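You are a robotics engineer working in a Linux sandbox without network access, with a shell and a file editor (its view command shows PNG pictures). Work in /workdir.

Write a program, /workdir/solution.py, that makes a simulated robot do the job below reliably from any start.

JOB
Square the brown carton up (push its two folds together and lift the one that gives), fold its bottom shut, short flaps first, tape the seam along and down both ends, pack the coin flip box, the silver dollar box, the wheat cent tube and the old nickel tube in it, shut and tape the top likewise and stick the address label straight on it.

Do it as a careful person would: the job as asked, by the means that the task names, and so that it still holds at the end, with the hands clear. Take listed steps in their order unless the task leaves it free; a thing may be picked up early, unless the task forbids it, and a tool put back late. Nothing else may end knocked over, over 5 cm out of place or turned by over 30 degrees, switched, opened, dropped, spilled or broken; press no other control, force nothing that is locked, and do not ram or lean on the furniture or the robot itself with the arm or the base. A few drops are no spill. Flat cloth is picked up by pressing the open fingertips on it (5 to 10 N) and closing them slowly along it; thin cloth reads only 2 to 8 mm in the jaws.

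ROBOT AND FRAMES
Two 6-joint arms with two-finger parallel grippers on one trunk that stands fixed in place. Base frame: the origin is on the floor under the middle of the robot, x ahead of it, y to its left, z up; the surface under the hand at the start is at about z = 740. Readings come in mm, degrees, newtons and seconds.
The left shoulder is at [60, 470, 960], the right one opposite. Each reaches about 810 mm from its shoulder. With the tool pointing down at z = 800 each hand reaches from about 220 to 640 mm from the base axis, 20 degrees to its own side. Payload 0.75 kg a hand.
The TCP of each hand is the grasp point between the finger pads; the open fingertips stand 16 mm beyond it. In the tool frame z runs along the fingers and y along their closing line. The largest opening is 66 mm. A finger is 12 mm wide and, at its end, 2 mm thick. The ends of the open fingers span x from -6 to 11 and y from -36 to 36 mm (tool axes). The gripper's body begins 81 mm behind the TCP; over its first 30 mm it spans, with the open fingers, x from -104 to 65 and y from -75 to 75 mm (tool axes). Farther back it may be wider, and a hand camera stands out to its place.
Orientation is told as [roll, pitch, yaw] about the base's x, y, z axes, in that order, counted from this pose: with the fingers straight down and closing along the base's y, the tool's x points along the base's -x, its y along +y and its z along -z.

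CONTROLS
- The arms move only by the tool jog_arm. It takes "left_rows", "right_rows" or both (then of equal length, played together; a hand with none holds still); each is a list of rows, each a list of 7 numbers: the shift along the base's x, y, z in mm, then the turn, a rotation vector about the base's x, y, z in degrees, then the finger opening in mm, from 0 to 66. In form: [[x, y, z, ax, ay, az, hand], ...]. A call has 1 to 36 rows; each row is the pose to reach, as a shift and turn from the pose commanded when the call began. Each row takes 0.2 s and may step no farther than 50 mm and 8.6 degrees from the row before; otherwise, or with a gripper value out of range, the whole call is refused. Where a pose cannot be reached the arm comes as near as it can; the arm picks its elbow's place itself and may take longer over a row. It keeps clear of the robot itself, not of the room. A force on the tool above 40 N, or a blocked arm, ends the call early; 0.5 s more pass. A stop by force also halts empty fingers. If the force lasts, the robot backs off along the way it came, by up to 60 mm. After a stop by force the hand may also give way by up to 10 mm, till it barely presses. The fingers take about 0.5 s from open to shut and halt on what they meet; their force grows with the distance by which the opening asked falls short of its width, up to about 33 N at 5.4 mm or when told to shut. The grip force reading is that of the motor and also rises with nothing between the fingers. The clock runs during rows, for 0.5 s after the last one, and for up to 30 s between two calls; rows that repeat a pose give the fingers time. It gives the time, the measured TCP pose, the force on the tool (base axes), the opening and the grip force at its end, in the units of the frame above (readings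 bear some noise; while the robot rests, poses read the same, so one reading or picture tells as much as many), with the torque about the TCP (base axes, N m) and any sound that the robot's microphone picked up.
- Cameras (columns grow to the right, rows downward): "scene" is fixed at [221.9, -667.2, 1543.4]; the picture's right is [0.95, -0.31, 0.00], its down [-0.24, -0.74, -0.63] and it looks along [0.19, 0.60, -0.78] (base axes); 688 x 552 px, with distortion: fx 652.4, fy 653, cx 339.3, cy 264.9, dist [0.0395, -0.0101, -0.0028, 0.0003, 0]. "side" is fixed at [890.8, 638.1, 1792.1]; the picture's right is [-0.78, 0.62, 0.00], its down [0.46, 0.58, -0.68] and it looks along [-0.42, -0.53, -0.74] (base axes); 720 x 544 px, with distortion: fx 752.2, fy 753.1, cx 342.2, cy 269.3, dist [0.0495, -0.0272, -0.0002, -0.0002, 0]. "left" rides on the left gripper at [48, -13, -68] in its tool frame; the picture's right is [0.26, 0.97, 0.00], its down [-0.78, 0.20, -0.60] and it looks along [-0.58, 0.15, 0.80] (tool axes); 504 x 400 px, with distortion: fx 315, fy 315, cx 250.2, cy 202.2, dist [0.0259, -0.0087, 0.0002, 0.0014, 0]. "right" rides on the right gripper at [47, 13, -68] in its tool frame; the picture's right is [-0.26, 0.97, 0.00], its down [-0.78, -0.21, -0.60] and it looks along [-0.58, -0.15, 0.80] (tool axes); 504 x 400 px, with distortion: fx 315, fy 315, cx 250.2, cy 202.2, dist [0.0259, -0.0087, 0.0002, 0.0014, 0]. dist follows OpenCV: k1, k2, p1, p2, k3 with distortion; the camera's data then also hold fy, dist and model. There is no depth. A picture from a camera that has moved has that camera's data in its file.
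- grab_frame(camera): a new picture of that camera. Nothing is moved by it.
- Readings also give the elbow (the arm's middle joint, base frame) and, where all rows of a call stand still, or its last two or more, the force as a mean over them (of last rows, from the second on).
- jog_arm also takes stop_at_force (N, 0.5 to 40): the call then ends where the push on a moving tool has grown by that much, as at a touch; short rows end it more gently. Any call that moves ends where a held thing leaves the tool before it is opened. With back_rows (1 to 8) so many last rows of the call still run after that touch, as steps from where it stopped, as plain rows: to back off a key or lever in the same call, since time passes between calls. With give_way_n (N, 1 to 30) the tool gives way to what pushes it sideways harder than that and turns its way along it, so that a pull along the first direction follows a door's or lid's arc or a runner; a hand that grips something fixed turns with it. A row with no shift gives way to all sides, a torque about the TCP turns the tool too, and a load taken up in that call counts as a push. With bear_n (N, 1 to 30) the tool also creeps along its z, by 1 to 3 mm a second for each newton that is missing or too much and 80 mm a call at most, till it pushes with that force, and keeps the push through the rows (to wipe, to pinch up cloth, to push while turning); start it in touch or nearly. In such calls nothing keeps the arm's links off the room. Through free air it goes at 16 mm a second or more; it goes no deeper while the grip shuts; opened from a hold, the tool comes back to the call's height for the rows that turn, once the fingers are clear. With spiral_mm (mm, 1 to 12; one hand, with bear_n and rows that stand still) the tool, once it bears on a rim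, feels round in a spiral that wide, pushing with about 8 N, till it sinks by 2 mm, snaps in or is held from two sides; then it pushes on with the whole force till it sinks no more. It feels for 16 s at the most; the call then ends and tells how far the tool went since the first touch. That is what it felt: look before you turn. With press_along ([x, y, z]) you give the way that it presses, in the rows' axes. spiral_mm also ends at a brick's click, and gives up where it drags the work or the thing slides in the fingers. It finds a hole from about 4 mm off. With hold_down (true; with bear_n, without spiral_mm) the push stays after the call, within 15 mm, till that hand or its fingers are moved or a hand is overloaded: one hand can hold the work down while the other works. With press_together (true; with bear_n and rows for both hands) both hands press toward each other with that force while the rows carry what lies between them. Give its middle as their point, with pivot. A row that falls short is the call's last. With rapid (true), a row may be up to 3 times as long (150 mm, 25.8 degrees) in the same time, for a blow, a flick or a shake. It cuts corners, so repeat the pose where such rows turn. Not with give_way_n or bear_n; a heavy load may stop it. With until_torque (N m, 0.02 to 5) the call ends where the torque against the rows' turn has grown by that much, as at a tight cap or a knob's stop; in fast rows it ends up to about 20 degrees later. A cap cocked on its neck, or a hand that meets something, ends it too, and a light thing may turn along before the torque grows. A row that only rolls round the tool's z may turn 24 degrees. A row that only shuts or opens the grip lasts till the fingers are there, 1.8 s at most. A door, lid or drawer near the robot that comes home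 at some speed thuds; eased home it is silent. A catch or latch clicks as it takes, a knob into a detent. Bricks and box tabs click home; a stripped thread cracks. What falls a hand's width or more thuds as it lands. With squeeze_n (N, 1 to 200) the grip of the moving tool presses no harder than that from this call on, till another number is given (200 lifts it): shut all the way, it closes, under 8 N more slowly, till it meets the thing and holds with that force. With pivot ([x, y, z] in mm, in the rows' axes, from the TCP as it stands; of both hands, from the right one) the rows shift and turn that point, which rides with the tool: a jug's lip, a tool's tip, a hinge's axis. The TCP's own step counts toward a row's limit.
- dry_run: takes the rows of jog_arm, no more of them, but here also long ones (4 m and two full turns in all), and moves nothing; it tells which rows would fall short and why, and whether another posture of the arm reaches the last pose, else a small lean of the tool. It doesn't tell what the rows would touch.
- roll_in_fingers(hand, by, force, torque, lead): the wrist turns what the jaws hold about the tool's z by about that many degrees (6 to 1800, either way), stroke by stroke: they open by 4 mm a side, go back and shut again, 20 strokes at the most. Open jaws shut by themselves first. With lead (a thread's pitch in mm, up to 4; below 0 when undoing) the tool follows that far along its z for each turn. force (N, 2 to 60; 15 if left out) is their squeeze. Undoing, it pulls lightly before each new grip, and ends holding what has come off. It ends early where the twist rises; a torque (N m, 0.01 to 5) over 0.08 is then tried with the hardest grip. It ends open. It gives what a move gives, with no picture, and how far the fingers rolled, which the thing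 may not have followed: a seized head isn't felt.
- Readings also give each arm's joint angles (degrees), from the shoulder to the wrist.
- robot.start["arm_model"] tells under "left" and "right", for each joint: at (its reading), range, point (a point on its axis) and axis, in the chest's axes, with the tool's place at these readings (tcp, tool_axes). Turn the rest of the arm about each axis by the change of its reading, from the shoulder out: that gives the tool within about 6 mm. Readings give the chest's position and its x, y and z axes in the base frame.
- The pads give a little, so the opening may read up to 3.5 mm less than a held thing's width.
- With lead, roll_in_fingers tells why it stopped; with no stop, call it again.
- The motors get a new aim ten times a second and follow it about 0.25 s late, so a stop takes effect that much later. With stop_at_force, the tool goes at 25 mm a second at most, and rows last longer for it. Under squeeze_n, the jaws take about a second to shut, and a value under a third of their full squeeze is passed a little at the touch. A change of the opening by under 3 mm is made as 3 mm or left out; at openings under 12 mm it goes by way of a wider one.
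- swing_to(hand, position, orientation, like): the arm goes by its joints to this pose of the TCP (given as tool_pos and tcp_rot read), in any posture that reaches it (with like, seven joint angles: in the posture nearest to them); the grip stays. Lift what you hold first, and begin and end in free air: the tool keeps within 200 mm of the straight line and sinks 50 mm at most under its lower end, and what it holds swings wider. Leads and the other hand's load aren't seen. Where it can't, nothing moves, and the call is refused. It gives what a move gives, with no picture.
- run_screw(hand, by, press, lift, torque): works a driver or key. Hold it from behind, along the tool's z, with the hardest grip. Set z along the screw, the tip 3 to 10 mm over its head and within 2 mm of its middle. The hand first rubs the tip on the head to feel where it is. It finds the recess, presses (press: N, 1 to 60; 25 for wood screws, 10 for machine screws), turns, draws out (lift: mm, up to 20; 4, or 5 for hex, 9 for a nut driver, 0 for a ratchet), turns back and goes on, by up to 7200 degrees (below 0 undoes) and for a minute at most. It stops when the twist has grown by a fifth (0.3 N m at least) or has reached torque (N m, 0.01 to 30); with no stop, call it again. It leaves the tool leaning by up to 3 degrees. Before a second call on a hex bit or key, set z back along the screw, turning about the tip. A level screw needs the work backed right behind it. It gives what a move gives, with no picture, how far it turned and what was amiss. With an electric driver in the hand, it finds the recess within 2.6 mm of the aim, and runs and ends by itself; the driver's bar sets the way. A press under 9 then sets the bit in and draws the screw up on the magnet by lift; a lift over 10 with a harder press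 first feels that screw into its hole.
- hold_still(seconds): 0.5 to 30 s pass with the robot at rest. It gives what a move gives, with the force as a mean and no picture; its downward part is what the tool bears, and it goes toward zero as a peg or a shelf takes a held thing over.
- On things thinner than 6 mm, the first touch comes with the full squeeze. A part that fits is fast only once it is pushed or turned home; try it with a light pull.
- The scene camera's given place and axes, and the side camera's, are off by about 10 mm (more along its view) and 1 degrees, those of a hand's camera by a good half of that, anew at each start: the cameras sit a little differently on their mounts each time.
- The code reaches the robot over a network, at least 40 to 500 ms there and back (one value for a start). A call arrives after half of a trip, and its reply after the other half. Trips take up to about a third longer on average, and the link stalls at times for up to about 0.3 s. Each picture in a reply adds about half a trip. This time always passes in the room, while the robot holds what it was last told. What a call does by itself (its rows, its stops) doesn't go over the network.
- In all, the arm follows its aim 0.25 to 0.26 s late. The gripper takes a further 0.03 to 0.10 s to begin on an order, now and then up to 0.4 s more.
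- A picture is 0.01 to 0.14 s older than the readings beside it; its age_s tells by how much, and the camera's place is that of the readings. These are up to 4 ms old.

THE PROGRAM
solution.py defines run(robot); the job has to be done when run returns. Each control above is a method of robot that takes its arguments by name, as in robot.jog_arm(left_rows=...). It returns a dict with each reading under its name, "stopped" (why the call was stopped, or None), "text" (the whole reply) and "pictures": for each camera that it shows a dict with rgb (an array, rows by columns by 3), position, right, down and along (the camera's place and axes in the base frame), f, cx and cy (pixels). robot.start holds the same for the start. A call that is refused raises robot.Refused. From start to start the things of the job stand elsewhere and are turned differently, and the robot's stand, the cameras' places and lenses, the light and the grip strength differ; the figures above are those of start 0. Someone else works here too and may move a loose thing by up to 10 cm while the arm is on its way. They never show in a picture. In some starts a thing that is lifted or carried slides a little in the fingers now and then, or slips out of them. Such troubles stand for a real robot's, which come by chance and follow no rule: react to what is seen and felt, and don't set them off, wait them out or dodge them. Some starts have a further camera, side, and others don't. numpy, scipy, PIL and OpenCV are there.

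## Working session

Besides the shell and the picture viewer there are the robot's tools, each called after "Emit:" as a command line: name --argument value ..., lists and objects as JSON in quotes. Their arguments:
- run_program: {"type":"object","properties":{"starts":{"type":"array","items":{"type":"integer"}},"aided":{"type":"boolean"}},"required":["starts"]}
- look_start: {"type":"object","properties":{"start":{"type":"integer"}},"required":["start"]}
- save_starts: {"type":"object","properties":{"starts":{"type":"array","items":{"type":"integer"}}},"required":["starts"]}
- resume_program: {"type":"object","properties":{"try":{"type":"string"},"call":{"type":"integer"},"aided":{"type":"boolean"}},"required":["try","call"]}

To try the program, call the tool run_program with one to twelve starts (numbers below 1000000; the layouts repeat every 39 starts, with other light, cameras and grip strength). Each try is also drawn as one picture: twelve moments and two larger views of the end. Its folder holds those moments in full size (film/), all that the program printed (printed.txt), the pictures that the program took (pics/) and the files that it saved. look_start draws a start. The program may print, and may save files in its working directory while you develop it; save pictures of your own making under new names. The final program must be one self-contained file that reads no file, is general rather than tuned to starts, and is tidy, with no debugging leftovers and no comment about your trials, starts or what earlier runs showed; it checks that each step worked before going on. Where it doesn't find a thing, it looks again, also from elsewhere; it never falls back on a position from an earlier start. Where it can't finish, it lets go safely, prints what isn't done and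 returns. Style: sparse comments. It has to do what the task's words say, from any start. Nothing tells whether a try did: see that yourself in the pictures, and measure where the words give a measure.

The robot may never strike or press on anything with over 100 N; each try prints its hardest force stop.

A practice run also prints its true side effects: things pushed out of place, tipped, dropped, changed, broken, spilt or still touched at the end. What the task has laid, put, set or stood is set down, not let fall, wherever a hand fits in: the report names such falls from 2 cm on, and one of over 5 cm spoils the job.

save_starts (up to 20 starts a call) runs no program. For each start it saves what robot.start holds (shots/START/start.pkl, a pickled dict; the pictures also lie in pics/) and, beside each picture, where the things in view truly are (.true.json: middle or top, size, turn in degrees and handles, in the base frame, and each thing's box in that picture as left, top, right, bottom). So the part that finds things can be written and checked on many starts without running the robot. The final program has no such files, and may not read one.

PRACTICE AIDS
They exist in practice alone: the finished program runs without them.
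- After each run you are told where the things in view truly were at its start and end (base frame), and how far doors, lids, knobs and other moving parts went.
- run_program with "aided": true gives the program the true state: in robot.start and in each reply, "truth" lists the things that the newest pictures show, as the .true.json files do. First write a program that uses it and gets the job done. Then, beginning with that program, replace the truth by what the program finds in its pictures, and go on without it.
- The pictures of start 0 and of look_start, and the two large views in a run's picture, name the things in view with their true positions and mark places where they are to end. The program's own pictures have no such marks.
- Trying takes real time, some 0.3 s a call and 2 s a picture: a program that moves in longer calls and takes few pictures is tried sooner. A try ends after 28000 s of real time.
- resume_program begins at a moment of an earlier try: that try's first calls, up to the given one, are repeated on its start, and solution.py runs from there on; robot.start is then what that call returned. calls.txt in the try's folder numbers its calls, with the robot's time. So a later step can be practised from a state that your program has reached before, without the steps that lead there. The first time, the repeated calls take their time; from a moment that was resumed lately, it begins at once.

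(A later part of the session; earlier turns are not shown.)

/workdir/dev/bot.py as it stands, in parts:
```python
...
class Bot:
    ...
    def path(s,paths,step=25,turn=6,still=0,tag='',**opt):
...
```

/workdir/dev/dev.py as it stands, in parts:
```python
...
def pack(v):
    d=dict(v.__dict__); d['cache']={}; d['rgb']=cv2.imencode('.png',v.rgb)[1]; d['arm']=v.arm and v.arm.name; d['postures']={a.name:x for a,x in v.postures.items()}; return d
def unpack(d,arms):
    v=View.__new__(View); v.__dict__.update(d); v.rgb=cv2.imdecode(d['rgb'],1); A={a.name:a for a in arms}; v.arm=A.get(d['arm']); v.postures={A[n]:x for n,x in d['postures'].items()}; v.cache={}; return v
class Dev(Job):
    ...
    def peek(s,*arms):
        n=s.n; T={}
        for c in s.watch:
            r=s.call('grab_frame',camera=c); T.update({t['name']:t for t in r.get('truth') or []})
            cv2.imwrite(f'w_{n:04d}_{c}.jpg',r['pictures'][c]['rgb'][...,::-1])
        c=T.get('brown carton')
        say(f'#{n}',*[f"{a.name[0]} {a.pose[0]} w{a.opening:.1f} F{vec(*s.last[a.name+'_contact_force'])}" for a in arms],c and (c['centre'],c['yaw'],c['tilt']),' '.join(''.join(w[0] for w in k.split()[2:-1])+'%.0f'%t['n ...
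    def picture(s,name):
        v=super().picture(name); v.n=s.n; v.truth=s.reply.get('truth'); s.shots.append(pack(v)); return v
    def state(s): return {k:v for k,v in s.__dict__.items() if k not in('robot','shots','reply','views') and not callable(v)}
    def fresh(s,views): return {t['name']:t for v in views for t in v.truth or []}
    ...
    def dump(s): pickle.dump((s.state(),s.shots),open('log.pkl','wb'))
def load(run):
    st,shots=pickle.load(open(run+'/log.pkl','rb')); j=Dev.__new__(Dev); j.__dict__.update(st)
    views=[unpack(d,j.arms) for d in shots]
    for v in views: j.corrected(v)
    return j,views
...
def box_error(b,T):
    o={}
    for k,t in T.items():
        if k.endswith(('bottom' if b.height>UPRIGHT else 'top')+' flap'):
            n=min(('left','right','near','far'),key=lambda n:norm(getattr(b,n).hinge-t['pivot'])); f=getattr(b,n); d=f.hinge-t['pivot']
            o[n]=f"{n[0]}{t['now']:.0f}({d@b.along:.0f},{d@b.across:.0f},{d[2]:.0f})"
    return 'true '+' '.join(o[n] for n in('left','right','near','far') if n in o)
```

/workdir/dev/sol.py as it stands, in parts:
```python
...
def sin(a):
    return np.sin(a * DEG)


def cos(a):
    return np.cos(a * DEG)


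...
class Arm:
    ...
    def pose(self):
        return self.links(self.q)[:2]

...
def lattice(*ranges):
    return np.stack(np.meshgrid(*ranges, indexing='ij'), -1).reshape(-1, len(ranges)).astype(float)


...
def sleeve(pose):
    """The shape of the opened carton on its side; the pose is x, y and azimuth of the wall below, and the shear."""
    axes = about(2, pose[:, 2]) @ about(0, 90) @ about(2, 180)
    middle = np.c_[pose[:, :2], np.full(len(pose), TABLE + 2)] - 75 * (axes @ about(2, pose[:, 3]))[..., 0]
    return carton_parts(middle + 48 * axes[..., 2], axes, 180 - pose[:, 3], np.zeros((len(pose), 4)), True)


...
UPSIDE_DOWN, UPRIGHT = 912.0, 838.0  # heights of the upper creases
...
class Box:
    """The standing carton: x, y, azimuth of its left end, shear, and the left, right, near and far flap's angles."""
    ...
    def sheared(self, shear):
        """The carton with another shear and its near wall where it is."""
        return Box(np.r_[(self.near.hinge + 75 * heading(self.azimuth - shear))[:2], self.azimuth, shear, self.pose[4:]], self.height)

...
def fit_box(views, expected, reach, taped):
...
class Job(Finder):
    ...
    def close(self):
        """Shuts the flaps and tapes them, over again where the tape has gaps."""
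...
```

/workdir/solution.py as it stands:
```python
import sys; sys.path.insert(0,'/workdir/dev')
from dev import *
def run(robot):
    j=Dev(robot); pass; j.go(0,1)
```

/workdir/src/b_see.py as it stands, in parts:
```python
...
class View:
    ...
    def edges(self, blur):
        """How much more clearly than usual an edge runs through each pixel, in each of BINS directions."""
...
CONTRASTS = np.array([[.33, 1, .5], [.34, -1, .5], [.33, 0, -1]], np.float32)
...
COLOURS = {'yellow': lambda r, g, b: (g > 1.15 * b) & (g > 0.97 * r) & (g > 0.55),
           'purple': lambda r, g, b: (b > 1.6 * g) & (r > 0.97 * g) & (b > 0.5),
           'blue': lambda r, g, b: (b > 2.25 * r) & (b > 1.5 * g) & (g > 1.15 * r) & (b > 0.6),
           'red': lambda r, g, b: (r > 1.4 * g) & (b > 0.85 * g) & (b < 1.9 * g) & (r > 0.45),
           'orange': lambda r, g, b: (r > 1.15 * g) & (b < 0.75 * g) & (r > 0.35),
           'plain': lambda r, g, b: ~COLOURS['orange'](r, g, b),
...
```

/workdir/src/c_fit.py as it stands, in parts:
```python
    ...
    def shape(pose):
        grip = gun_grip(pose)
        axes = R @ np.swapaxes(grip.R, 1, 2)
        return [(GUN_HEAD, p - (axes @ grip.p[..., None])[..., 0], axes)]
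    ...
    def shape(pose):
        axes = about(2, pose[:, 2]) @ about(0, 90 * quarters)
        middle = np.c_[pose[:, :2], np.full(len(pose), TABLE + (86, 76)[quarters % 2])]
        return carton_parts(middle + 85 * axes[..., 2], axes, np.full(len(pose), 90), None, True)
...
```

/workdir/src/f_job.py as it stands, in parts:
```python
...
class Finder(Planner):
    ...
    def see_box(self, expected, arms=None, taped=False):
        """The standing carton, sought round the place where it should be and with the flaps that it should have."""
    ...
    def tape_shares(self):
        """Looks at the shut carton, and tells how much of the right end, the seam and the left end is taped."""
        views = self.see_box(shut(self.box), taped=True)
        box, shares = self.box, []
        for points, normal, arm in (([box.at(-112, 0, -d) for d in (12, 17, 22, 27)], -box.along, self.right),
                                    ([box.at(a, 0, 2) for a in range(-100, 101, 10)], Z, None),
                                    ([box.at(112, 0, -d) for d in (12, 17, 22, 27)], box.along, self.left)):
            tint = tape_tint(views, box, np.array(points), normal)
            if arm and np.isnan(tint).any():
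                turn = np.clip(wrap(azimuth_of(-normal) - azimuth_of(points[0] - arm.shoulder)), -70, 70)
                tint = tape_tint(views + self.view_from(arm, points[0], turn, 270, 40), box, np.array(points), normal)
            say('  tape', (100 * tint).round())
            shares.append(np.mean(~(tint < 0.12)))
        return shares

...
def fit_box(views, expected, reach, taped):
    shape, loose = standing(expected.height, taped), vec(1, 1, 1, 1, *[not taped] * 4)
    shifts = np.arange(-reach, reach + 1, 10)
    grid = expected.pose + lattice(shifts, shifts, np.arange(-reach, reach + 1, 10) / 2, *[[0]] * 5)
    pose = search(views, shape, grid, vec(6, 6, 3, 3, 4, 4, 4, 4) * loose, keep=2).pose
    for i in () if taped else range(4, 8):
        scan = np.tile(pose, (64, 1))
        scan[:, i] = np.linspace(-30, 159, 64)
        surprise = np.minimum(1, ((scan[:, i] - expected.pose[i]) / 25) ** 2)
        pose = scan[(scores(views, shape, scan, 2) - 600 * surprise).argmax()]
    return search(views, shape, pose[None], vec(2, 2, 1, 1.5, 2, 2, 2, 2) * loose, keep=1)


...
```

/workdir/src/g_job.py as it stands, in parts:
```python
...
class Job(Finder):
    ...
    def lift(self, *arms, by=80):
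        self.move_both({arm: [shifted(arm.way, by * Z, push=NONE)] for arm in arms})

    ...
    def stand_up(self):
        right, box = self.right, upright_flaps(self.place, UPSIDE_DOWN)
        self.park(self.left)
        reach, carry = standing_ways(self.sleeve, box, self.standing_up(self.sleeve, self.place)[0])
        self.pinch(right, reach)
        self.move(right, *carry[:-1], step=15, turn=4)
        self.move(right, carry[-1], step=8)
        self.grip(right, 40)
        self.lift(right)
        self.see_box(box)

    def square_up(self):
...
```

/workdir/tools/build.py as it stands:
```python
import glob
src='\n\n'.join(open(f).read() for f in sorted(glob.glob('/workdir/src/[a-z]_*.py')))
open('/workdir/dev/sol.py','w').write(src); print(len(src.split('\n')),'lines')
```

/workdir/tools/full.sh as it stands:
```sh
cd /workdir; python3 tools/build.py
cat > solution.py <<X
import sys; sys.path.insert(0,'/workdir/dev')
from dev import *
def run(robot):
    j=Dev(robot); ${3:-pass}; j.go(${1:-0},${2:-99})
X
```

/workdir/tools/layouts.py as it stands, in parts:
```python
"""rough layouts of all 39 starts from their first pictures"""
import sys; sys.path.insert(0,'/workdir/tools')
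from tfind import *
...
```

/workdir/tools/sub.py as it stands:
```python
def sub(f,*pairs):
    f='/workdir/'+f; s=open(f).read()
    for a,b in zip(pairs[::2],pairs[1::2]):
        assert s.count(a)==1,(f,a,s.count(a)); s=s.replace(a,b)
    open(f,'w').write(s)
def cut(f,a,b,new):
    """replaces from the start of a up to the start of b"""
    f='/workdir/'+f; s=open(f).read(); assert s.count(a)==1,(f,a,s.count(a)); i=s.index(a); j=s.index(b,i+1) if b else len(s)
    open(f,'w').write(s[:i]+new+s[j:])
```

```bash
cd /workdir; nproc; grep -h "==" runs/093_start42/out.txt | cut -c1-100; tr -s ' ' < runs/098_start86/out.txt | cut -c1-150; cat src/c_fit.py
```

```text
2
SAVED 0 call 48 t 89.1 == 0 survey done, real 140
SAVED 1 call 99 t 244.2 == 1 square_up done, real 170
SAVED 2 call 219 t 525.6 == 2 close done, real 362
SAVED 3 call 234 t 567.9 == 3 turn_over done, real 44
SAVED 4 call 339 t 757.4 == 4 pack done, real 198
SAVED 5 call 448 t 1021.0 == 5 close done, real 355
SAVED 6 call 490 t 1102.1 == 6 label done, real 109
SAVED 7 call 492 t 1111.2 == 7 park done, real 6
#48 table edge [224.4 -0.8 -0.3] m61 err 
#48 leaflet [ 643.9 -192.8 11.5] m47 err [-3.2 -3. -0.5] 
#48 carton [ 464.3 -181.4 -84.8] m17 err [-3.3 -0.7 0.2] 
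#48 gun [ 376.2 -500.7 1.6] m44 err [-1.8 -0.7 0.6] 
#48 feeder [526.2 207.8 -9.9] m47 err [ 0.2 -0.2 -0.9] 
#48 board [357.9 169.3 80.4] m40 err [-0.1 1.3 -0.6] 
#48 old nickel tube [353.6 147.6 -9.9 747.4 85. 28. 28. ] m37 err [-0.4 0.6 -0.9 -0.6] 
#48 wheat cent tube [343.6 88.4 169.5 748. 85. 28. 28. ] m29 err [-0.4 0.4 -1.5 -0. ] 
#48 coin flip box [324.6 237.9 80. 748.2 70. 54. 40. ] m45 err [ 0.6 0.9 -1. 0.2] 
#48 silver dollar box [415.9 222.4 78.6 747.3 54. 54. 26. ] m35 err [ 0.9 0.4 -2.4 -0.7] 
SAVED 0 call 48 t 107.1 == 0 survey done, real 331
#53 carton [ 463.6 -181.3 -84.7] m18 err [-3.9 -0.6 0.3] 
#60 carton [ 472. -153.3 -85.3] m18 err [-2.6 -0.6 -0.3] 
#65 carton [ 472. -153.3 -85.3] m18 err [-2.5 -0.6 -0.3] 
#72 carton [ 459.7 -154.1 -85.9] m19 err [-3.6 -1.2 0.1] 
#80 carton [ 459.2 -152.9 -85.8] m17 err [-4.1 -0.1 0.2] 
 buckle [15. 18. 42.] 4 real 3.0 opened [ 7.2 -85.3 125.5] [1.6 0.2 2.3]
#94 sleeve [456.1 -73.4 -88.6 81.7] true m17 ([458.0, -75.0, 742.0], -88.0, 0) 81.4 98.6 81.4
#111 box [ 429.5 -160.8 126.9 97.5 -2.6 -1.6 0.7 -4.3] m19 true l0(-1,-3,0) r0(3,-5,0) n0(-0,-2,0) f0(1,-6,0)
SAVED 1 call 111 t 304.8 == 1 square_up done, real 211
doubts [] times {'swing_to': [2.0, 2.0, 2.0, 0.0], 'jog_arm': [58.0, 193.0, 303.0, 166.0], 'grab_frame': [51.0, 49.0, 0.0, 0.0]}
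# ---------------------------------------------------------------- shapes

# Dots are points on edges with the edge's direction, plates a corner and two sides, spots points by colour.
Part = namedtuple('Part', 'dots plates spots', defaults=(np.zeros((0, 3, 3)), {}))


def line(*corners, pitch=12):
    dots = []
    for a, b in zip(np.array(corners, float), corners[1:]):
        n = max(2, round(norm(b - a) / pitch))
        dots += [(a + (k + 0.5) / n * (b - a), unit(b - a)) for k in range(n)]
    return np.array(dots)


def outline(x, y, z, pitch=12):
    return line(*[(x[i], y[j], z) for i, j in ((0, 0), (1, 0), (1, 1), (0, 1), (0, 0))], pitch=pitch)


def circle(centre, radius, count):
    return np.array([(centre + radius * heading(a), heading(a + 90)) for a in np.arange(count) * 360 / count])


def lattice(*ranges):
    return np.stack(np.meshgrid(*ranges, indexing='ij'), -1).reshape(-1, len(ranges)).astype(float)


def cuboid(x, y, z, pitch=10):
    low, high = np.transpose([x, y, z]).astype(float)
    sides = np.diag(high - low)
    plates = [(corner, s * sides[i - 1], s * sides[i - 2]) for i in range(3) for corner, s in ((low, 1), (high, -1))]
    uprights = [line((a, b, z[0]), (a, b, z[1]), pitch=pitch) for a in x for b in y]
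    return Part(np.vstack([outline(x, y, h, pitch) for h in z] + uprights), np.array(plates))


def lying(part, height=TABLE):
    """The shape of a part that rests on something; its pose is x, y, azimuth and, if given, height."""
    return lambda pose: [(part, np.c_[pose[:, :2], pose[:, 3] if pose.shape[1] > 3 else np.full(len(pose), height)],
                          about(2, pose[:, 2]))]


def evidence(views, shape, poses, blur, rough=False):
    """For each pose and each dot or spot of a shape: the support summed over the views, and how many see it."""
    points, ways, plates, colours = [], [], [], []
    for part, p, R in shape(poses):
        dots = part.dots[::4 if rough else 1]
        turn = np.swapaxes(R, 1, 2)
        points.append(p[:, None] + dots[:, 0] @ turn)
        ways.append(dots[:, 1] @ turn)
        plates.append(part.plates @ turn[:, None] + vec(1, 0, 0)[:, None] * p[:, None, None])
        colours += [(name, p[:, None] + spots @ turn) for name, spots in part.spots.items()]
    points = np.concatenate(points + [spots for _, spots in colours], 1, dtype=np.float32)
    ways, plates = np.concatenate(ways, 1, dtype=np.float32), np.concatenate(plates, 1, dtype=np.float32)
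    opaque = plates.shape[1] and not rough
    if opaque:
        normal = unit(np.cross(plates[:, :, 1], plates[:, :, 2]))
        gauge = np.concatenate([plates[:, :, 1:] / norm(plates[:, :, 1:])[..., None] ** 2, normal[:, :, None]], 2)
        origin = (gauge @ plates[:, :, 0, :, None])
        a, b, h = np.moveaxis(gauge @ np.swapaxes(points, 1, 2)[:, None] - origin, 2, 0)
    support, seen = np.zeros((2,) + points.shape[:2], np.float32)
    n = ways.shape[1]
    for view in views:
        rows, columns = view.pixels(points)
        shown = view.clear[rows, columns]
        if not shown.any():
            continue
        if opaque:
            ea, eb, eh = np.moveaxis(gauge @ view.eye.astype(np.float32)[:, None] - origin, 2, 0)
            t = h / (h - eh + 1e-6)
            shown = shown * ~((t > 0) & (t < 1) & (abs(h) > 2.2) & (abs(a + t * (ea - a) - 0.5) < 0.51)
                              & (abs(b + t * (eb - b) - 0.5) < 0.51)).any(1)
        d = ways @ (view.axes @ view.K.T).astype(np.float32)
        angle = np.arctan2(d[..., 1] - rows[:, :n] * d[..., 2], d[..., 0] - columns[:, :n] * d[..., 2])
        bins = np.rint(angle * View.BINS / np.pi).astype(int) % View.BINS
        values, first = [view.edges(blur)[bins, rows[:, :n], columns[:, :n]]], n
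        for name, spots in colours:
            span = slice(first, first + spots.shape[1])
            values.append(view.colour(name, blur)[rows[:, span], columns[:, span]])
            first = span.stop
        support += np.hstack(values) * shown
        seen += shown
    return support, seen


def scores(views, shape, poses, blur, rough=False):
    chunks = np.array_split(poses, len(poses) // (4000 if rough else 150) + 1)
    return np.concatenate([evidence(views, shape, chunk, blur, rough)[0].sum(1) for chunk in chunks])


def refine(views, shape, pose, spread, blurs=(4, 2, 2, 1, 1, 1, 1)):
    """Climbs to the pose near the given one that the views support best."""
    chance = np.random.default_rng(0)
    mean = pose
    for i, blur in enumerate(blurs):
        steps = chance.normal(size=(120, len(pose))) * (chance.random((120, len(pose))) < 0.6)
        tried = np.vstack([pose, mean, pose + steps * spread * 0.65 ** i])
        score = scores(views, shape, tried, blur)
        order = np.argsort(-score)
        pose, mean = tried[order[0]], tried[order[:6]].mean(0)
    return pose, score.max()


Found = namedtuple('Found', 'pose score match')


def search(views, shape, grid, spread, keep=3):
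    """The best pose of a shape, from the most promising ones of a grid; match is its mean support."""
    score, found = scores(views, shape, grid, 4, rough=True), []
    for _ in range(keep):
        seed = grid[score.argmax()]
        found.append(refine(views, shape, seed, vec(*spread)))
        score[(abs(grid - seed) <= 3 * vec(*spread)).all(1)] = -np.inf
    pose, total = max(found, key=lambda f: f[1])
    support, seen = evidence(views, shape, pose[None], 1)
    return Found(pose, total, support.sum() / max(seen.sum(), seen.size / 2))


def coloured(part, **spots):
    return part._replace(spots={name: np.array(points, float) for name, points in spots.items()})


def flat_carton():
    def at(u, v):
        return u, v, min(12.5, 12.5 + (u + 35) * 0.035)
    edges = [line(at(-185, v), at(-35, v), at(185, v)) for v in (-123, -48, 48, 123)]
    edges += [line(at(u, -123), at(u, 123)) for u in (-184, 184)]
    edges += [line(at(u, 52 * s), at(u, 123 * s), pitch=8) for u in (-38, -32) for s in (-1, 1)]
    return Part(np.vstack(edges))


def tape_gun():
    """Its origin is the middle of the handle, x runs to the roll and z along the roll's axis."""
    handle = cuboid((-55, 73), (-10, 10), (-14, 14))
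    hub = vec(128, 24, 25)
    rims = [circle(hub, 55, 28), circle(hub, 38, 24), circle(ROLLER + 25 * Z, 11, 6)]
    return coloured(handle._replace(dots=np.vstack([handle.dots] + rims)),
                    red=np.vstack([lattice(range(-45, 70, 12), [0], [14]), circle(hub, 26, 8)[:, 0]]),
                    orange=circle(hub, 47, 10)[:, 0], black=[ROLLER + 25 * Z])


def gun_head():
    """The roll, the roller and the tape between them."""
    hub, edges = vec(128, 24, 0), []
    for side in (-24 * Z, 24 * Z):
        edges += [circle(hub + side, 55, 36)[24:], circle(ROLLER + side, 13.5, 12),
                  line(vec(177, 49, 0) + side, vec(221, -38, 0) + side, pitch=10)]
    edges += [line(rim - 24 * Z, rim + 24 * Z, pitch=5) for rim in (ROLLER + 13.5 * heading(a) for a in (35, 215, 280))]
    tape = ROLLER + lattice(range(-52, 11, 4), [0], (-20, -7, 7, 20)) @ about(2, 35).T
    beside = ROLLER + np.vstack([lattice((17, 21, 25), [0], range(-21, 22, 6)),
                                 lattice(range(-12, 13, 4), [0], (-32, -28, 28, 32))]) @ about(2, 35).T
    return coloured(Part(np.vstack(edges)), orange=tape, plain=beside)


def gun_grip(pose):
    """The tool in the gun's axes, once the gun has slid along its handle and dipped in the fingers."""
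    return Way(GUN_GRIP.p + pose[..., :1] * X, about(1, -pose[..., 1]) @ GUN_GRIP.R)


def held_gun(p, R):
    def shape(pose):
        grip = gun_grip(pose)
        axes = R @ np.swapaxes(grip.R, 1, 2)
        return [(GUN_HEAD, p - (axes @ grip.p[..., None])[..., 0], axes)]
    return shape


def label_feeder():
    """Its origin is under the middle of the label, x points into the feeder."""
    body = cuboid((-22, 85), (-60, 60), (0, 75), 20)
    return coloured(body._replace(dots=np.vstack([body.dots, outline((-57, 57), (-38, 38), 75, 5)])),
                    white=lattice((-52, -25, 0, 25, 52), (-34, 34), [75]),
                    black=np.vstack([lattice((-20, 10, 40, 70), (-49, 49), [75]), lattice([70], (-20, 20), [75])]))


def parcel(size, **spots):
    """A cuboid good; the spots on its top are given as shares of its length and width."""
    x, y, z = size
    return coloured(cuboid((-x / 2, x / 2), (-y / 2, y / 2), (0, z), 7),
                    **{colour: lattice(along, across, [1]) * size for colour, (along, across) in spots.items()})


def faces(colour, size):
    """Sizes and parts of a good as it may lie, its usual way first; a tube has a coloured stripe and cap."""
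    x, y, z = size
    if x > 3 * y:
        return [(size, parcel(size, **{colour: (np.linspace(-.4, .4, 12), [0])})),
                (size, parcel(size, white=(np.linspace(-.4, .25, 6), [0]), **{colour: ((.42, .46), (-.25, 0, .25))}))]
    spots = {colour: (np.linspace(-.4, .4, 4), (-.36, 0, .36))}
    return [(s, parcel(s, **spots)) for s in dict.fromkeys([(x, y, z), (x, z, y), (y, z, x)])]


def leaflet():
    def at(up, across):
        return up / 2, across, up * cos(30)
    return coloured(Part(line(at(0, -210), at(0, 210), at(306, 210), at(306, -210), at(0, -210), pitch=25)),
                    white=[at(up, s) for up in (10, 80, 150, 220, 296) for s in (-202, 202)]
                    + [at(up, s) for up in (8, 298) for s in range(-160, 161, 80)])


def panel(half, length, sides=(-1, 1), end=True):
    """A piece of card that runs along z from a crease on the x axis."""
    edges = [line((s * half, 0, 0), (s * half, 0, length)) for s in sides]
    edges += [line((-half, 0, length), (half, 0, length))] * end
    return Part(np.vstack(edges), np.array([[(-half, 0, 0), (2 * half, 0, 0), (0, 0, length)]], float))


def taped_lid():
    edges = [line((-111, s, -30), (-111, s, 2), (111, s, 2), (111, s, -30), pitch=8) for s in (-24, 24)]
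    return coloured(Part(np.vstack(edges), np.array([[(-110, -75, 0), (220, 0, 0), (0, 150, 0)]], float)),
                    orange=lattice(range(-90, 91, 30), (-16, 16), [2]))


def carton_parts(rim, axes, shear, angles, open_below):
    """Walls and flaps of the squared carton; rim is the middle of its upper creases. Without angles it is taped."""
    parts, across = [(LID, rim, axes)] * (angles is None), about(2, -shear)[..., 0]
    for i, (offset, facing) in enumerate(((110 * X, 180 - shear), (-110 * X, -shear),
                                          (-75 * across, 180 + 0 * shear), (75 * across, 0 * shear))):
        p, R = rim + (axes @ offset[..., None])[..., 0], axes @ about(2, facing)
        down = R @ about(0, 180)
        wall, flap = PANELS[i // 2]
        parts += [(wall, p, down)] + [(flap, p + 96 * down[..., 2], down)] * open_below
        if angles is not None:
            parts.append((flap, p - R[..., 2] * (4 if i < 2 else 0), R @ about(0, -angles[:, i])))
    return parts


def standing(height, taped):
    """The shape of the carton with its upper creases at a height; its pose is that of a Box."""
    return lambda pose: carton_parts(np.c_[pose[:, :2], np.full(len(pose), height)], about(2, pose[:, 2]),
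                                     pose[:, 3], None if taped else pose[:, 4:], height > UPRIGHT)


def rolled(quarters):
    """The shape of the carton with its bottom taped, rolled away from the robot out of standing upside down."""
    def shape(pose):
        axes = about(2, pose[:, 2]) @ about(0, 90 * quarters)
        middle = np.c_[pose[:, :2], np.full(len(pose), TABLE + (86, 76)[quarters % 2])]
        return carton_parts(middle + 85 * axes[..., 2], axes, np.full(len(pose), 90), None, True)
    return shape


def sleeve(pose):
    """The shape of the opened carton on its side; the pose is x, y and azimuth of the wall below, and the shear."""
    axes = about(2, pose[:, 2]) @ about(0, 90) @ about(2, 180)
    middle = np.c_[pose[:, :2], np.full(len(pose), TABLE + 2)] - 75 * (axes @ about(2, pose[:, 3]))[..., 0]
    return carton_parts(middle + 48 * axes[..., 2], axes, 180 - pose[:, 3], np.zeros((len(pose), 4)), True)


def wall_and_flap(half):
    wall = panel(half, 96, sides=[1])
    return wall._replace(dots=np.vstack([wall.dots, line((-half, 0, 0), (half, 0, 0))])), panel(half - 3, 75)


UPSIDE_DOWN, UPRIGHT = 912.0, 838.0  # heights of the upper creases
ROLLER = vec(233, -31.5, 0)
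GUN_GRIP = Way(vec(53, 0, 0), leaning(0, 0, 180))  # the tool in the gun's axes
PANELS = wall_and_flap(75), wall_and_flap(110)
FLAT, LID, GUN, GUN_HEAD, FEEDER, LEAFLET = flat_carton(), taped_lid(), tape_gun(), gun_head(), label_feeder(), leaflet()
LABEL = coloured(Part(outline((-57, 57), (-38, 38), 0, 6)), white=lattice((-52, -25, 0, 25, 52), (-34, 34), [0]))
BOARD = coloured(Part(outline((-105, 105), (-80, 80), 8)), green=outline((-99, 99), (-74, 74), 8, 30)[:, 0])
TABLE_EDGE = Part(line((0, -600, 0), (0, 300, 0), pitch=8))
GOODS = {'old nickel tube': ('blue', (85, 28, 28)), 'wheat cent tube': ('red', (85, 28, 28)),
         'coin flip box': ('yellow', (70, 54, 40)), 'silver dollar box': ('purple', (54, 54, 26))}
```

```bash
cd /workdir; cat > /tmp/t81.py <<'E'
import sys; sys.path.insert(0,'/workdir/dev')
import os; os.chdir('/tmp')
from dev import *
for run in sys.argv[1:]:
    j,V=load('/workdir/runs/'+run)
    c=[c for c in j.cases if c[0]=='box'][0]
    views=[v for v in V if v.n in c[2]]; T=j.fresh(views)
    for e in (c[1],c[1].sheared(180-j.sleeve[3])):
        t=time.time(); f=fit_box(views,e,40,False); print(run,len(views),e.pose[:4],f.pose,'%.0f m%.1f'%(f.score,f.match),box_error(Box(f.pose,e.height),T),'%.1f'%(time.time()-t))
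E
python3 /tmp/t81.py 098_start81 098_start80 098_start49
```

```text
098_start81 4 [ 428. -186.  127.   90.] [ 424.9 -185.7  126.7   89.4    0.1   -0.1    1.9   -3.2] 16231 m15.9 true l0(14,-2,0) r1(17,-3,0) n-0(3,-1,0) f0(27,-3,0) 2.1
098_start81 4 [ 434.2 -195.6  127.    98.7] [ 432.9 -195.4  126.3   98.5   -1.6    0.8    1.3   -4. ] 23854 m23.0 true l0(1,-1,0) r1(5,-3,0) n-0(3,0,0) f0(2,-3,0) 1.1
098_start80 4 [ 443. -186.  127.   90.] [ 445.9 -191.9  126.1   97.1   -1.7   -1.7    1.1   -4.1] 19123 m23.9 true l0(2,-5,0) r0(5,-5,0) n-0(3,-3,0) f0(4,-8,0) 2.0
098_start80 4 [ 447.6 -192.9  127.    96.4] [ 445.4 -191.1  125.8   96.7   -0.4   -3.1    1.3   -4. ] 19505 m24.2 true l0(3,-4,0) r0(6,-6,0) n-0(4,-3,0) f0(5,-8,0) 1.1
098_start49 4 [ 428. -156.  127.   90.] [ 432.3 -159.3  125.5   96.5   -0.8   -1.3    0.3   -4. ] 20808 m19.1 true l0(-2,3,0) r0(2,4,0) n0(-1,5,0) f0(0,1,0) 2.0
098_start49 4 [ 432.6 -162.9  127.    96.3] [ 432.1 -158.9  125.1   96.3   -0.5   -2.9   -0.5   -4.1] 20760 m19.0 true l0(-1,4,0) r0(3,3,0) n0(-0,5,0) f0(1,1,0) 1.2
```

```bash
cd /workdir; python3 - <<'E'
import sys; sys.path.insert(0,'/workdir/tools')
from sub import *
sub('src/f_job.py',"""    grid = expected.pose + lattice(shifts, shifts, np.arange(-reach, reach + 1, 10) / 2, *[[0]] * 5)
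""","""    shears = (-10, 0, 10) if expected.height > UPRIGHT and not taped else [0]
    grid = expected.pose + lattice(shifts, shifts, shifts / 2, shears, *[[0]] * 4)
""","shares.append(np.mean(~(tint < 0.12)))","shares.append(np.mean(~(tint < 0.09)))")
sub('src/g_job.py',"""        self.lift(right)
        self.see_box(box)
""","""        self.lift(right)
        self.see_box(box.sheared(180 - self.sleeve[3]))
""")
E
python3 tools/build.py; python3 /tmp/t81.py 098_start81 098_start80 098_start86; sh tools/full.sh
```

```text
2338 lines
098_start81 4 [ 428. -186.  127.   90.] [ 433.1 -196.1  126.9   99.2   -1.9    0.9    0.7   -4.2] 23839 m22.9 true l0(0,-2,0) r1(4,-2,0) n-0(2,0,0) f0(1,-4,0) 2.4
098_start81 4 [ 434.2 -195.6  127.    98.7] [ 432.9 -195.4  126.3   98.5   -1.6    0.8    1.3   -4. ] 23854 m23.0 true l0(1,-1,0) r1(5,-3,0) n-0(3,0,0) f0(2,-3,0) 1.4
098_start80 4 [ 443. -186.  127.   90.] [ 445.6 -190.9  125.8   96.5   -0.4   -3.3    1.3   -3.8] 19251 m23.9 true l0(3,-4,0) r0(6,-6,0) n-0(4,-3,0) f0(5,-7,0) 2.4
098_start80 4 [ 447.6 -192.9  127.    96.4] [ 445.4 -191.1  125.8   96.7   -0.4   -3.1    1.3   -4. ] 19505 m24.2 true l0(3,-4,0) r0(6,-6,0) n-0(4,-3,0) f0(5,-8,0) 1.3
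098_start86 4 [ 428. -156.  127.   90.] [ 428.4 -159.8  126.8   98.    -0.8   -5.4   -0.9   -4.7] 21058 m19.4 true l0(0,-3,0) r0(4,-5,0) n0(2,-3,0) f0(1,-6,0) 2.0
098_start86 4 [ 433.9 -165.1  127.    98.3] [ 429.1 -160.9  127.1   98.1   -1.9   -3.3    1.2   -4.8] 21369 m19.6 true l0(-1,-4,0) r0(3,-5,0) n0(0,-3,0) f0(0,-6,0) 1.2
2338 lines
```

```bash
free -g; df -h /workdir /tmp | cat; du -sh /workdir/runs
```

```text
               total        used        free      shared  buff/cache   available
Mem:               3           0           3           0           0           3
Swap:              0           0           0
Filesystem      Size  Used Avail Use% Mounted on
/dev/vda        252G  5.1G   77G   7% /
/dev/vda        252G  5.1G   77G   7% /
3.5G	/workdir/runs
```

Emit:
run_program --starts '[87,119,120,52,56,100,74,77]' --aided true

```text
start 87: the simulator could not run this start; take another

start 119: the simulator could not run this start; take another

start 120: the simulator could not run this start; take another

start 52: the simulator could not run this start; take another

start 56: the simulator could not run this start; take another

start 100: the simulator could not run this start; take another

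start 74: the simulator could not run this start; take another

start 77: the simulator could not run this start; take another
```

```bash
cd /workdir; ls runs | tail -12; for d in runs/099_*; do echo "-- $d"; ls $d | head; tail -n 3 $d/out.txt | cut -c1-200; tail -n 3 $d/printed.txt; done; dmesg 2>/dev/null | tail -5; free -m; ps aux --sort=-rss | head -8 | cut -c1-160
```

```text
098_start61
098_start80
098_start81
098_start86
099_start100
099_start119
099_start120
099_start52
099_start56
099_start74
099_start77
099_start87
-- runs/099_start100
out.txt
pics
printed.txt
rests.pkl
solution.py
#48 leaflet [ 644.3 -212.5   -4.3] m53 err [0.9 1.2 0.7] 
#48 carton [ 431.1 -146.1  -90.2] m19 err [ 0.4 -0.1  0.8] 
#48 gun [ 363.6 -488.5   21.3] m39 err [5.6 2.5 1.3] 
-- runs/099_start119
out.txt
pics
printed.txt
rests.pkl
solution.py
#48 leaflet [ 636.3 -287.7   -4.6] m51 err [-5.1  1.   0.4] 
#48 carton [ 427.  -281.9  -91.7] m18 err [-3.3  1.1  0.3] 
#48 gun [ 347.2 -580.8   16. ] m40 err [-3.8  5.2 -0. ] 
-- runs/099_start120
out.txt
pics
printed.txt
rests.pkl
solution.py
#48 gun [ 373.2 -641.    28.4] m40 err [4.2 3.  1.4] 
#48 feeder [517.2  38.7  12.5] m45 err [0.2 2.7 0.5] 
#48 board [358.   85.4  85.7] m41 err [-1.   2.4 -0.3] 
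-- runs/099_start52
out.txt
pics
printed.txt
rests.pkl
solution.py
#48 leaflet [ 622.3 -229.3   10.6] m41 err [-2.5 -2.2 -0.4] 
#48 carton [ 403.5 -212.6 -108.7] m16 err [-2.3 -0.3 -0.7] 
#48 gun [ 363.3 -558.5    5.9] m38 err [-0.7  0.5  0.9] 
-- runs/099_start56
out.txt
pics
printed.txt
rests.pkl
solution.py
#48 leaflet [ 535.7 -210.   -12.1] m54 err [ 0.6  2.3 -0.1] 
#48 carton [ 355.4 -261.  -102. ] m18 err [1.  0.4 0. ] 
#48 gun [ 312.  -622.8   15.9] m42 err [4.  1.2 0.9] 
-- runs/099_start74
out.txt
pics
printed.txt
rests.pkl
solution.py
#48 leaflet [ 626.6 -105.4    2.3] m49 err [-0.4  4.9  0.3] 
#48 carton [ 461.2 -151.7  -83.1] m17 err [2.4 3.9 0.9] 
#48 gun [ 386.8 -491.7   21.4] m40 err [6.8 4.3 1.4] 
-- runs/099_start77
out.txt
pics
printed.txt
rests.pkl
solution.py
#48 table edge [226.9   0.8  -0. ] m64 err  
#48 leaflet [647.6 -91.5   1. ] m41 err [-0.4  1.1  0. ] 
#48 carton [465.8 -88.5 -67.7] m20 err [0.7 1.  0.3] 
-- runs/099_start87
out.txt
pics
printed.txt
rests.pkl
solution.py
#48 table edge [222.9   0.3  -0.1] m61 err  
#48 leaflet [ 647.4 -218.8    5.3] m48 err [-2.9 -1.5  0.3] 
#48 carton [ 414.4 -232.6  -92.4] m20 err [-1.7 -0.7  0.6] 
               total        used        free      shared  buff/cache   available
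Mem:            3984         293        3761          13         107        3690
Swap:              0           0           0
USER       PID %CPU %MEM    VSZ   RSS TTY      STAT START   TIME COMMAND
root         1  0.3  0.3  70864 15480 ?        S<Ll Dec27   2:29 /process_api --firecracker-init --addr 0.0.0.0:2024 --max-ws-buffer-size 32768 --block-local-co
agent    17180  0.0  0.1   7112  4136 ?        R    05:07   0:00 ps aux --sort=-rss
agent    17182  0.0  0.0   7696  3360 ?        S    05:07   0:00 cut -c1-160
agent      445  0.0  0.0   6068  3304 ?        Ss   Dec27   0:01 bash /dev/fd/3
agent    17131  0.0  0.0   6068  3296 ?        S    05:07   0:00 bash /dev/fd/3
agent    17181  0.0  0.0   7696  3220 ?        S    05:07   0:00 head -8
```

```bash
cd /workdir; cat src/b_see.py
```

```text
# ---------------------------------------------------------------- cameras

class View:
    """An undistorted picture, where it was taken from, and where the arms were."""

    BINS = 12

    def __init__(self, name, picture, rig):
        self.name = name
        self.K = np.array([[picture['f'], 0, picture['cx']], [0, picture.get('fy', picture['f']), picture['cy']], [0, 0, 1]])
        self.rgb = cv2.undistort(np.ascontiguousarray(picture['rgb']), self.K, vec(*picture.get('dist', [0] * 5)))
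        self.size = vec(*self.rgb.shape[1::-1])
        self.arm = next((arm for arm in rig.arms if arm.name == name), None)
        self.postures = {arm: (arm.read, arm.opening) for arm in rig.arms}
        u, _, v = np.linalg.svd(np.stack([picture[k] for k in ('right', 'down', 'along')], 1))
        self.base = self.arm.read_pose if self.arm else (vec(*picture['position']), np.eye(3))
        self.mount = (picture['position'] - self.base[0]) @ self.base[1], self.base[1].T @ u @ v
        self.eye, self.axes = self.placed(np.zeros(12))
        self.wood = vec(190, 145, 100)
        self.cache = {}

    def placed(self, fix):
        """The camera's pose, given six joint offsets and the shift and turn of its mount."""
        p, R = self.arm.links(self.postures[self.arm][0] + fix[:6])[:2] if self.arm else self.base
        return p + R @ (self.mount[0] + fix[6:9]), R @ turned(fix[9:]) @ self.mount[1]

    def pixels(self, points):
        """Columns and rows of points; those outside the picture fall on its border."""
        y = (points - self.eye) @ (self.axes @ self.K.T)
        uv = np.where(y[..., 2:] > 20, y[..., :2] / np.maximum(y[..., 2:], 20), 0)
        uv = np.rint(np.clip(uv, 0, self.size - 1)).astype(np.int32)
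        return uv[..., 1], uv[..., 0]

    @property
    def clear(self):
        """Pixels that no arm covers."""
        if 'clear' not in self.cache:
            mask = np.zeros(self.rgb.shape[:2], np.uint8)
            mask[6:-6, 6:-6] = 1
            for arm, (read, opening) in self.postures.items():
                if arm is self.arm:
                    p, R = arm.links(read + arm.offset)[:2]
                    for s in (-1, 1):
                        corners = [(x, s * (opening / 2 + y), z) for xs, ys, z in FINGER_OUTLINE for x in xs for y in ys]
                        y = (p + np.array(corners) @ R.T - self.eye) @ (self.axes @ self.K.T)
                        cv2.fillConvexPoly(mask, cv2.convexHull((y[:, :2] / np.maximum(y[:, 2:], 3)).astype(np.int32)), 0)
                    continue
                centres, radii = arm.balls(read + arm.offset, opening, loaded=False)
                for y, r in zip((centres - self.eye) @ (self.axes @ self.K.T), radii):
                    if y[2] > r:
                        cv2.circle(mask, (y[:2] / y[2]).astype(int).tolist(), int(r * self.K[0, 0] / y[2]), 0, -1)
            self.cache['clear'] = cv2.erode(mask, np.ones((5, 5)))
        return self.cache['clear']

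    def edges(self, blur):
        """How much more clearly than usual an edge runs through each pixel, in each of BINS directions."""
        if blur not in self.cache:
            if blur:
                maps = [cv2.GaussianBlur(m.astype(np.float32), (0, 0), blur) * blur ** 0.5 for m in self.edges(0)]
            else:
                image = cv2.GaussianBlur(np.log(self.rgb + np.float32(20)), (0, 0), 0.9) @ CONTRASTS
                gx, gy = (cv2.Sobel(image, cv2.CV_32F, 1 - i, i, scale=1 / 8) for i in (0, 1))
                xx, xy, yy = (gx * gx).sum(2), (gx * gy).sum(2), (gy * gy).sum(2)
                normals = [(float(sin(a)), float(cos(a))) for a in np.arange(self.BINS) * 180 / self.BINS]
                across = [np.sqrt(np.maximum(s * s * xx - 2 * s * c * xy + c * c * yy, 0)) for s, c in normals]
                grain, maps = np.median(across[0]), []
                for i, e in enumerate(across):
                    sharp = np.maximum(e - 1.5 * across[i - self.BINS // 2] - 0.6 * cv2.GaussianBlur(e, (0, 0), 3)
                                       - 0.5 * grain, 0)
                    sharp = 100 * sharp / (sharp + 0.008)
                    maps.append((sharp - cv2.blur(sharp, (25, 25)) - 2) * self.clear)
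            self.cache[blur] = np.clip(np.rint(maps), -127, 127).astype(np.int8)
        return self.cache[blur]

    def colour(self, name, blur):
        """How much of a colour there is round each pixel, from -25 to 75."""
        if (name, blur) not in self.cache:
            smooth = cv2.GaussianBlur(self.rgb, (0, 0), 0.8) / self.wood.astype(np.float32)
            mask = (COLOURS[name](*np.moveaxis(smooth, 2, 0)) * np.float32(100) - 25) * self.clear
            self.cache[name, blur] = cv2.GaussianBlur(mask, (0, 0), blur + 0.5).astype(np.int8)
        return self.cache[name, blur]


FINGER_OUTLINE = (((-7, 9), (-1, 3), 17), ((-13, 15), (-1, 9), -10), ((-31, 33), (-1, 23), -50))
CONTRASTS = np.array([[.33, 1, .5], [.34, -1, .5], [.33, 0, -1]], np.float32)
# Red, green and blue are taken relative to those of the table.
COLOURS = {'yellow': lambda r, g, b: (g > 1.15 * b) & (g > 0.97 * r) & (g > 0.55),
           'purple': lambda r, g, b: (b > 1.6 * g) & (r > 0.97 * g) & (b > 0.5),
           'blue': lambda r, g, b: (b > 2.25 * r) & (b > 1.5 * g) & (g > 1.15 * r) & (b > 0.6),
           'red': lambda r, g, b: (r > 1.4 * g) & (b > 0.85 * g) & (b < 1.9 * g) & (r > 0.45),
           'orange': lambda r, g, b: (r > 1.15 * g) & (b < 0.75 * g) & (r > 0.35),
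           'plain': lambda r, g, b: ~COLOURS['orange'](r, g, b),
           'white': lambda r, g, b: (b > 1.3 * r) & (r > 0.75) & (g > r),
           'green': lambda r, g, b: (g > 1.15 * r) & (b < 1.35 * g) & (g < 0.95),
           'black': lambda r, g, b: (r < 0.55) & (g < 0.65)}


def feature_tracks(views):
    """Points seen in three or more views, as arrays of view, point and ray."""
    sift = cv2.SIFT_create(1500, contrastThreshold=0.015)
    rays, marks = [], []
    for view in views:
        keys, d = sift.detectAndCompute(cv2.cvtColor(view.rgb, cv2.COLOR_RGB2GRAY), view.clear)
        rays.append((np.array([k.pt for k in keys]) - 0.25 - view.K[:2, 2]) / np.diag(view.K)[:2])
        marks.append(np.sqrt(d / d.sum(1, keepdims=True)))
    parent = {}

    def root(key):
        while parent.setdefault(key, key) != key:
            key = parent[key]
        return key

    for i, a in enumerate(views):
        for j, b in enumerate(views[:i]):
            alike = marks[i] @ marks[j].T
            best, rows = alike.argmax(1), np.arange(len(alike))
            second, first = np.sqrt(np.maximum(1 - np.partition(alike, -2, 1)[:, -2:], 0)).T
            ra = unit(np.c_[rays[i], np.ones(len(best))] @ a.axes.T)
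            rb = unit(np.c_[rays[j][best], np.ones(len(best))] @ b.axes.T)
            skew = abs(np.cross(ra, rb) @ unit(a.eye - b.eye + 1e-6))
            good = np.flatnonzero((first < 0.78 * second) & (alike.argmax(0)[best] == rows) & (skew < 0.13))
            if len(good) >= 14:
                agree = cv2.findEssentialMat(rays[i][good], rays[j][best[good]], np.eye(3), cv2.RANSAC, 0.999, 0.004)[1]
                if agree is not None and agree.sum() >= 12:
                    for k in good[agree[:, 0] > 0]:
                        parent[root((i, k))] = root((j, best[k]))
    groups = {}
    for key in parent:
        groups.setdefault(root(key), []).append(key)
    tracks = [t for t in groups.values() if 3 <= len(t) == len({i for i, _ in t})]
    if len(tracks) < 80:
        raise Failed('too little is seen to calibrate the cameras')
    return [np.array(a) for a in zip(*[(i, n, rays[i][k]) for n, track in enumerate(tracks) for i, k in track])]


def calibrate(views, tracks, tops=()):
    """Bundle adjustment for each camera's joint offsets and mount; tops are points of known height."""
    cam, point, ray = tracks
    names = sorted({v.name for v in views})
    slots = [slice(12 * names.index(v.name), 12 * names.index(v.name) + 12) for v in views]
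    hand, fixed = (1, .25, .3, 2.2, 1.1, 1.6, 4, 4, 4, .6, .6, .6), (0,) * 6 + (12, 12, 12, 1, 1, 1)
    doubt = np.concatenate([hand if name in ('left', 'right') else fixed for name in names]) ** 2
    wobble = np.concatenate([vec(.6, .6, .6, .1, .1, .1) * (1 if v.arm else .1) for v in views]) ** 2
    focal = np.array([v.K[0, 0] for v in views])[cam]
    eyes, axes = np.array([v.eye for v in views]), np.array([v.axes for v in views])
    fix, count, n = np.zeros(len(doubt)), point.max() + 1, 6 * len(views)

    def summed(index, size, values):
        total = np.zeros((size,) + values.shape[1:])
        np.add.at(total, index, values)
        return total

    def apart(a, b):
        return np.r_[a[0] - b[0], turn_of(a[1] @ b[1].T)]

    d = unit(np.einsum('nij,nj->ni', axes[cam], np.c_[ray, np.ones(len(ray))]))
    off_ray = np.eye(3) - d[:, :, None] * d[:, None, :]
    points = np.linalg.solve(summed(point, count, off_ray) + 1e-7 * np.eye(3),
                             summed(point, count, off_ray @ eyes[cam][..., None]))[..., 0]
    near = (abs(points - vec(550, -100, 830)) < vec(500, 800, 280)).all(1)
    for turn in range(32):
        if turn % 4 == 0:
            slope, at = np.zeros((n, len(fix))), fix
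            model = [v.placed(fix[s]) for v, s in zip(views, slots)]
            for i, (v, s) in enumerate(zip(views, slots)):
                slope[6 * i:6 * i + 6, s] = np.transpose([apart(v.placed(fix[s] + e), model[i]) for e in np.eye(12) / 10]) * 10
            prior = np.linalg.inv(slope * doubt @ slope.T + np.diag(wobble))
        stray = np.concatenate([apart(pose, m) for pose, m in zip(zip(eyes, axes), model)]) + slope @ at
        fix = doubt * (slope.T @ prior @ stray)
        d = points[point] - eyes[cam]
        y = np.einsum('nji,nj->ni', axes[cam], d)
        depth = np.maximum(y[:, 2:], 30)
        error = (y[:, :2] / depth - ray) * focal[:, None]
        weight = (4 * near[point] / (1 + (norm(error) / max(0.7, 30 * 0.7 ** turn)) ** 2))[:, None, None]
        by_point = (np.swapaxes(axes[cam], 1, 2)[:, :2] - (y[:, :2] / depth)[..., None] * axes[cam][:, None, :, 2])
        by_point *= (focal[:, None] / depth)[..., None]
        by_cam = np.concatenate([-by_point, np.cross(by_point, d[:, None]) * DEG], 2)
        cam_t, point_t = np.swapaxes(weight * by_cam, 1, 2), np.swapaxes(weight * by_point, 1, 2)
        own_point = summed(point, count, point_t @ by_point) + 1e-4 * np.eye(3)
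        pull = summed(point, count, point_t @ error[..., None])[..., 0]
        for top in tops if turn > 16 else ():
            on = (norm((points - top)[:, :2]) < 30) & (abs(points[:, 2] - top[2]) < 8)
            own_point[on, 2, 2] += 0.5
            pull[on, 2] += 0.5 * (points[on, 2] - top[2])
        loose = np.linalg.inv(own_point)
        mixed = np.zeros((len(views), 6, count, 3))
        mixed[cam, :, point] = cam_t @ by_point
        mixed = mixed.reshape(n, count, 3)
        passed = np.einsum('api,pij->apj', mixed, loose).reshape(n, -1)
        normal = prior - passed @ mixed.reshape(n, -1).T
        for i, own in enumerate(summed(cam, len(views), cam_t @ by_cam)):
            normal[6 * i:6 * i + 6, 6 * i:6 * i + 6] += own
        step = -np.linalg.solve(normal, summed(cam, len(views), cam_t @ error[..., None]).ravel()
                                + prior @ stray - passed @ pull.ravel())
        points -= np.clip(np.einsum('pij,pj->pi', loose, pull + np.tensordot(step, mixed, 1)), -30, 30)
        eyes, axes = eyes + step.reshape(-1, 6)[:, :3], turned(step.reshape(-1, 6)[:, 3:]) @ axes
    good = (norm(error) < 1.5) & near[point]
    support = {name: sum(good[cam == i].sum() for i, v in enumerate(views) if v.name == name) for name in names}
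    return {name: fix[12 * i:12 * i + 12] for i, name in enumerate(names) if support[name] >= 25}
```

```bash
cd /workdir; cp -r src /tmp/src_bak6; rm -rf runs/099_*; python3 - <<'E'
import sys; sys.path.insert(0,'/workdir/tools')
from sub import *
cut('src/b_see.py',"    def edges(self, blur):","FINGER_OUTLINE = (((",'''    def edges(self, blur):
        """How much more clearly than usual an edge runs through each pixel, in each of BINS directions."""
        if blur not in self.cache:
            image = cv2.GaussianBlur(np.log(self.rgb + np.float32(20)), (0, 0), 0.9) @ CONTRASTS
            gx, gy = (cv2.Sobel(image, cv2.CV_32F, 1 - i, i, scale=1 / 8) for i in (0, 1))
            xx, xy, yy = (gx * gx).sum(2), (gx * gy).sum(2), (gy * gy).sum(2)
            normals = [(float(sin(a)), float(cos(a))) for a in np.arange(self.BINS) * 180 / self.BINS]
            across = [np.sqrt(np.maximum(s * s * xx - 2 * s * c * xy + c * c * yy, 0)) for s, c in normals]
            grain, maps = np.median(across[0]), []
            for i, e in enumerate(across):
                sharp = np.maximum(e - 1.5 * across[i - self.BINS // 2] - 0.6 * cv2.GaussianBlur(e, (0, 0), 3) - 0.5 * grain, 0)
                sharp = 100 * sharp / (sharp + 0.008)
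                maps.append((sharp - cv2.blur(sharp, (25, 25)) - 2) * self.clear)
            self.cache.update({b: np.array([blurred(m * b ** 0.5, b) for m in maps]) for b in (1, 2, 4)})
        return self.cache[blur]

    def colour(self, name, blur):
        """How much of a colour there is round each pixel, from -25 to 75."""
        if (name, blur) not in self.cache:
            smooth = cv2.GaussianBlur(self.rgb, (0, 0), 0.8) / self.wood.astype(np.float32)
            mask = (COLOURS[name](*np.moveaxis(smooth, 2, 0)) * np.float32(100) - 25) * self.clear
            self.cache[name, blur] = blurred(mask, blur + 0.5)
        return self.cache[name, blur]


def blurred(image, blur):
    """A blurred map as bytes, and at half size from a blur of 2 on."""
    if blur >= 2:
        image, blur = cv2.resize(image, [(n + 1) // 2 for n in image.shape[::-1]], interpolation=cv2.INTER_AREA), blur / 2
    return np.clip(np.rint(cv2.GaussianBlur(image, (0, 0), blur)), -127, 127).astype(np.int8)


''')
sub('src/c_fit.py',"""        values, first = [view.edges""","""        rows, columns = rows >> (blur >= 2), columns >> (blur >= 2)
        values, first = [view.edges""")
sub('dev/dev.py',"s.shots.append(pack(v)); return v","s.shots.append({'n':v.n}); f=open('shots.pkl','ab'); pickle.dump(pack(v),f); f.close(); return v",
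"    views=[unpack(d,j.arms) for d in shots]","""    if os.path.exists(run+'/shots.pkl'):
        f=open(run+'/shots.pkl','rb'); shots=[]
        while f.peek(1): shots.append(pickle.load(f))
    views=[unpack(d,j.arms) for d in shots if keep(d['n'])]""","def load(run):","def load(run,keep=lambda n:True):")
E
python3 tools/build.py; python3 /tmp/mem.py; grep -n "edges(\|colour(" src/*.py | cut -c1-140
```

```text
2342 lines
import peak 78 now 79 t 0.7
load 25 peak 138 now 118 t 1.0
tracks peak 209 now 155 t 14.7
cal peak 209 now 156 t 17.6
table edge[226.6   0.2   0.1]51.7 peak 291 now 292 t 20.4
leaflet[ 636.6 -344.2    1.7]42.9 peak 292 now 292 t 24.1
carton[ 452.7 -282.3 -109.4]19.9 peak 292 now 292 t 32.4
gun[ 371.  -639.6   27.3]39.0 peak 300 now 300 t 39.5
feeder[517.   37.2  12.7]43.2 peak 306 now 303 t 45.8
board[358.2  84.9  85.6]35.3 peak 306 now 303 t 48.9
old nickel tube[356.4  63.1  -4.1]36.4 peak 306 now 303 t 51.7
wheat cent tube[351.9   3.6 177. ]24.3 peak 306 now 303 t 54.2
coin flip box[319.7 150.2  86.6]45.7 peak 306 now 306 t 57.2
silver dollar box[411.  142.8  85.4]42.6 peak 311 now 311 t 59.8
src/b_see.py:55:    def edges(self, blur):
src/b_see.py:71:    def colour(self, name, blur):
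src/c_fit.py:75:        values, first = [view.edges(blur)[bins, rows[:, :n], columns[:, :n]]], n
src/c_fit.py:78:            values.append(view.colour(name, blur)[rows[:, span], columns[:, span]])
src/f_job.py:249:        white = [view.colour('white', 1)[view.pixels(spots)].mean() for view in self.pictures(self.left)]
src/f_job.py:274:    say('  shows', name, [np.sum(view.colour(GOODS[name][0], 1)[view.pixels(points)] > 25) for view in views]) if len(views
src/f_job.py:275:    return any(np.sum(view.colour(GOODS[name][0], 1)[view.pixels(points)] > 25) >= 6 for view in views)
```

```bash
cd /workdir; sh tools/full.sh; (while true; do free -m | sed -n 2p | awk '{print $3}' >> /tmp/memlog; sleep 20; done > /dev/null 2>&1 &) ; echo started
```

```text
2342 lines
started
```

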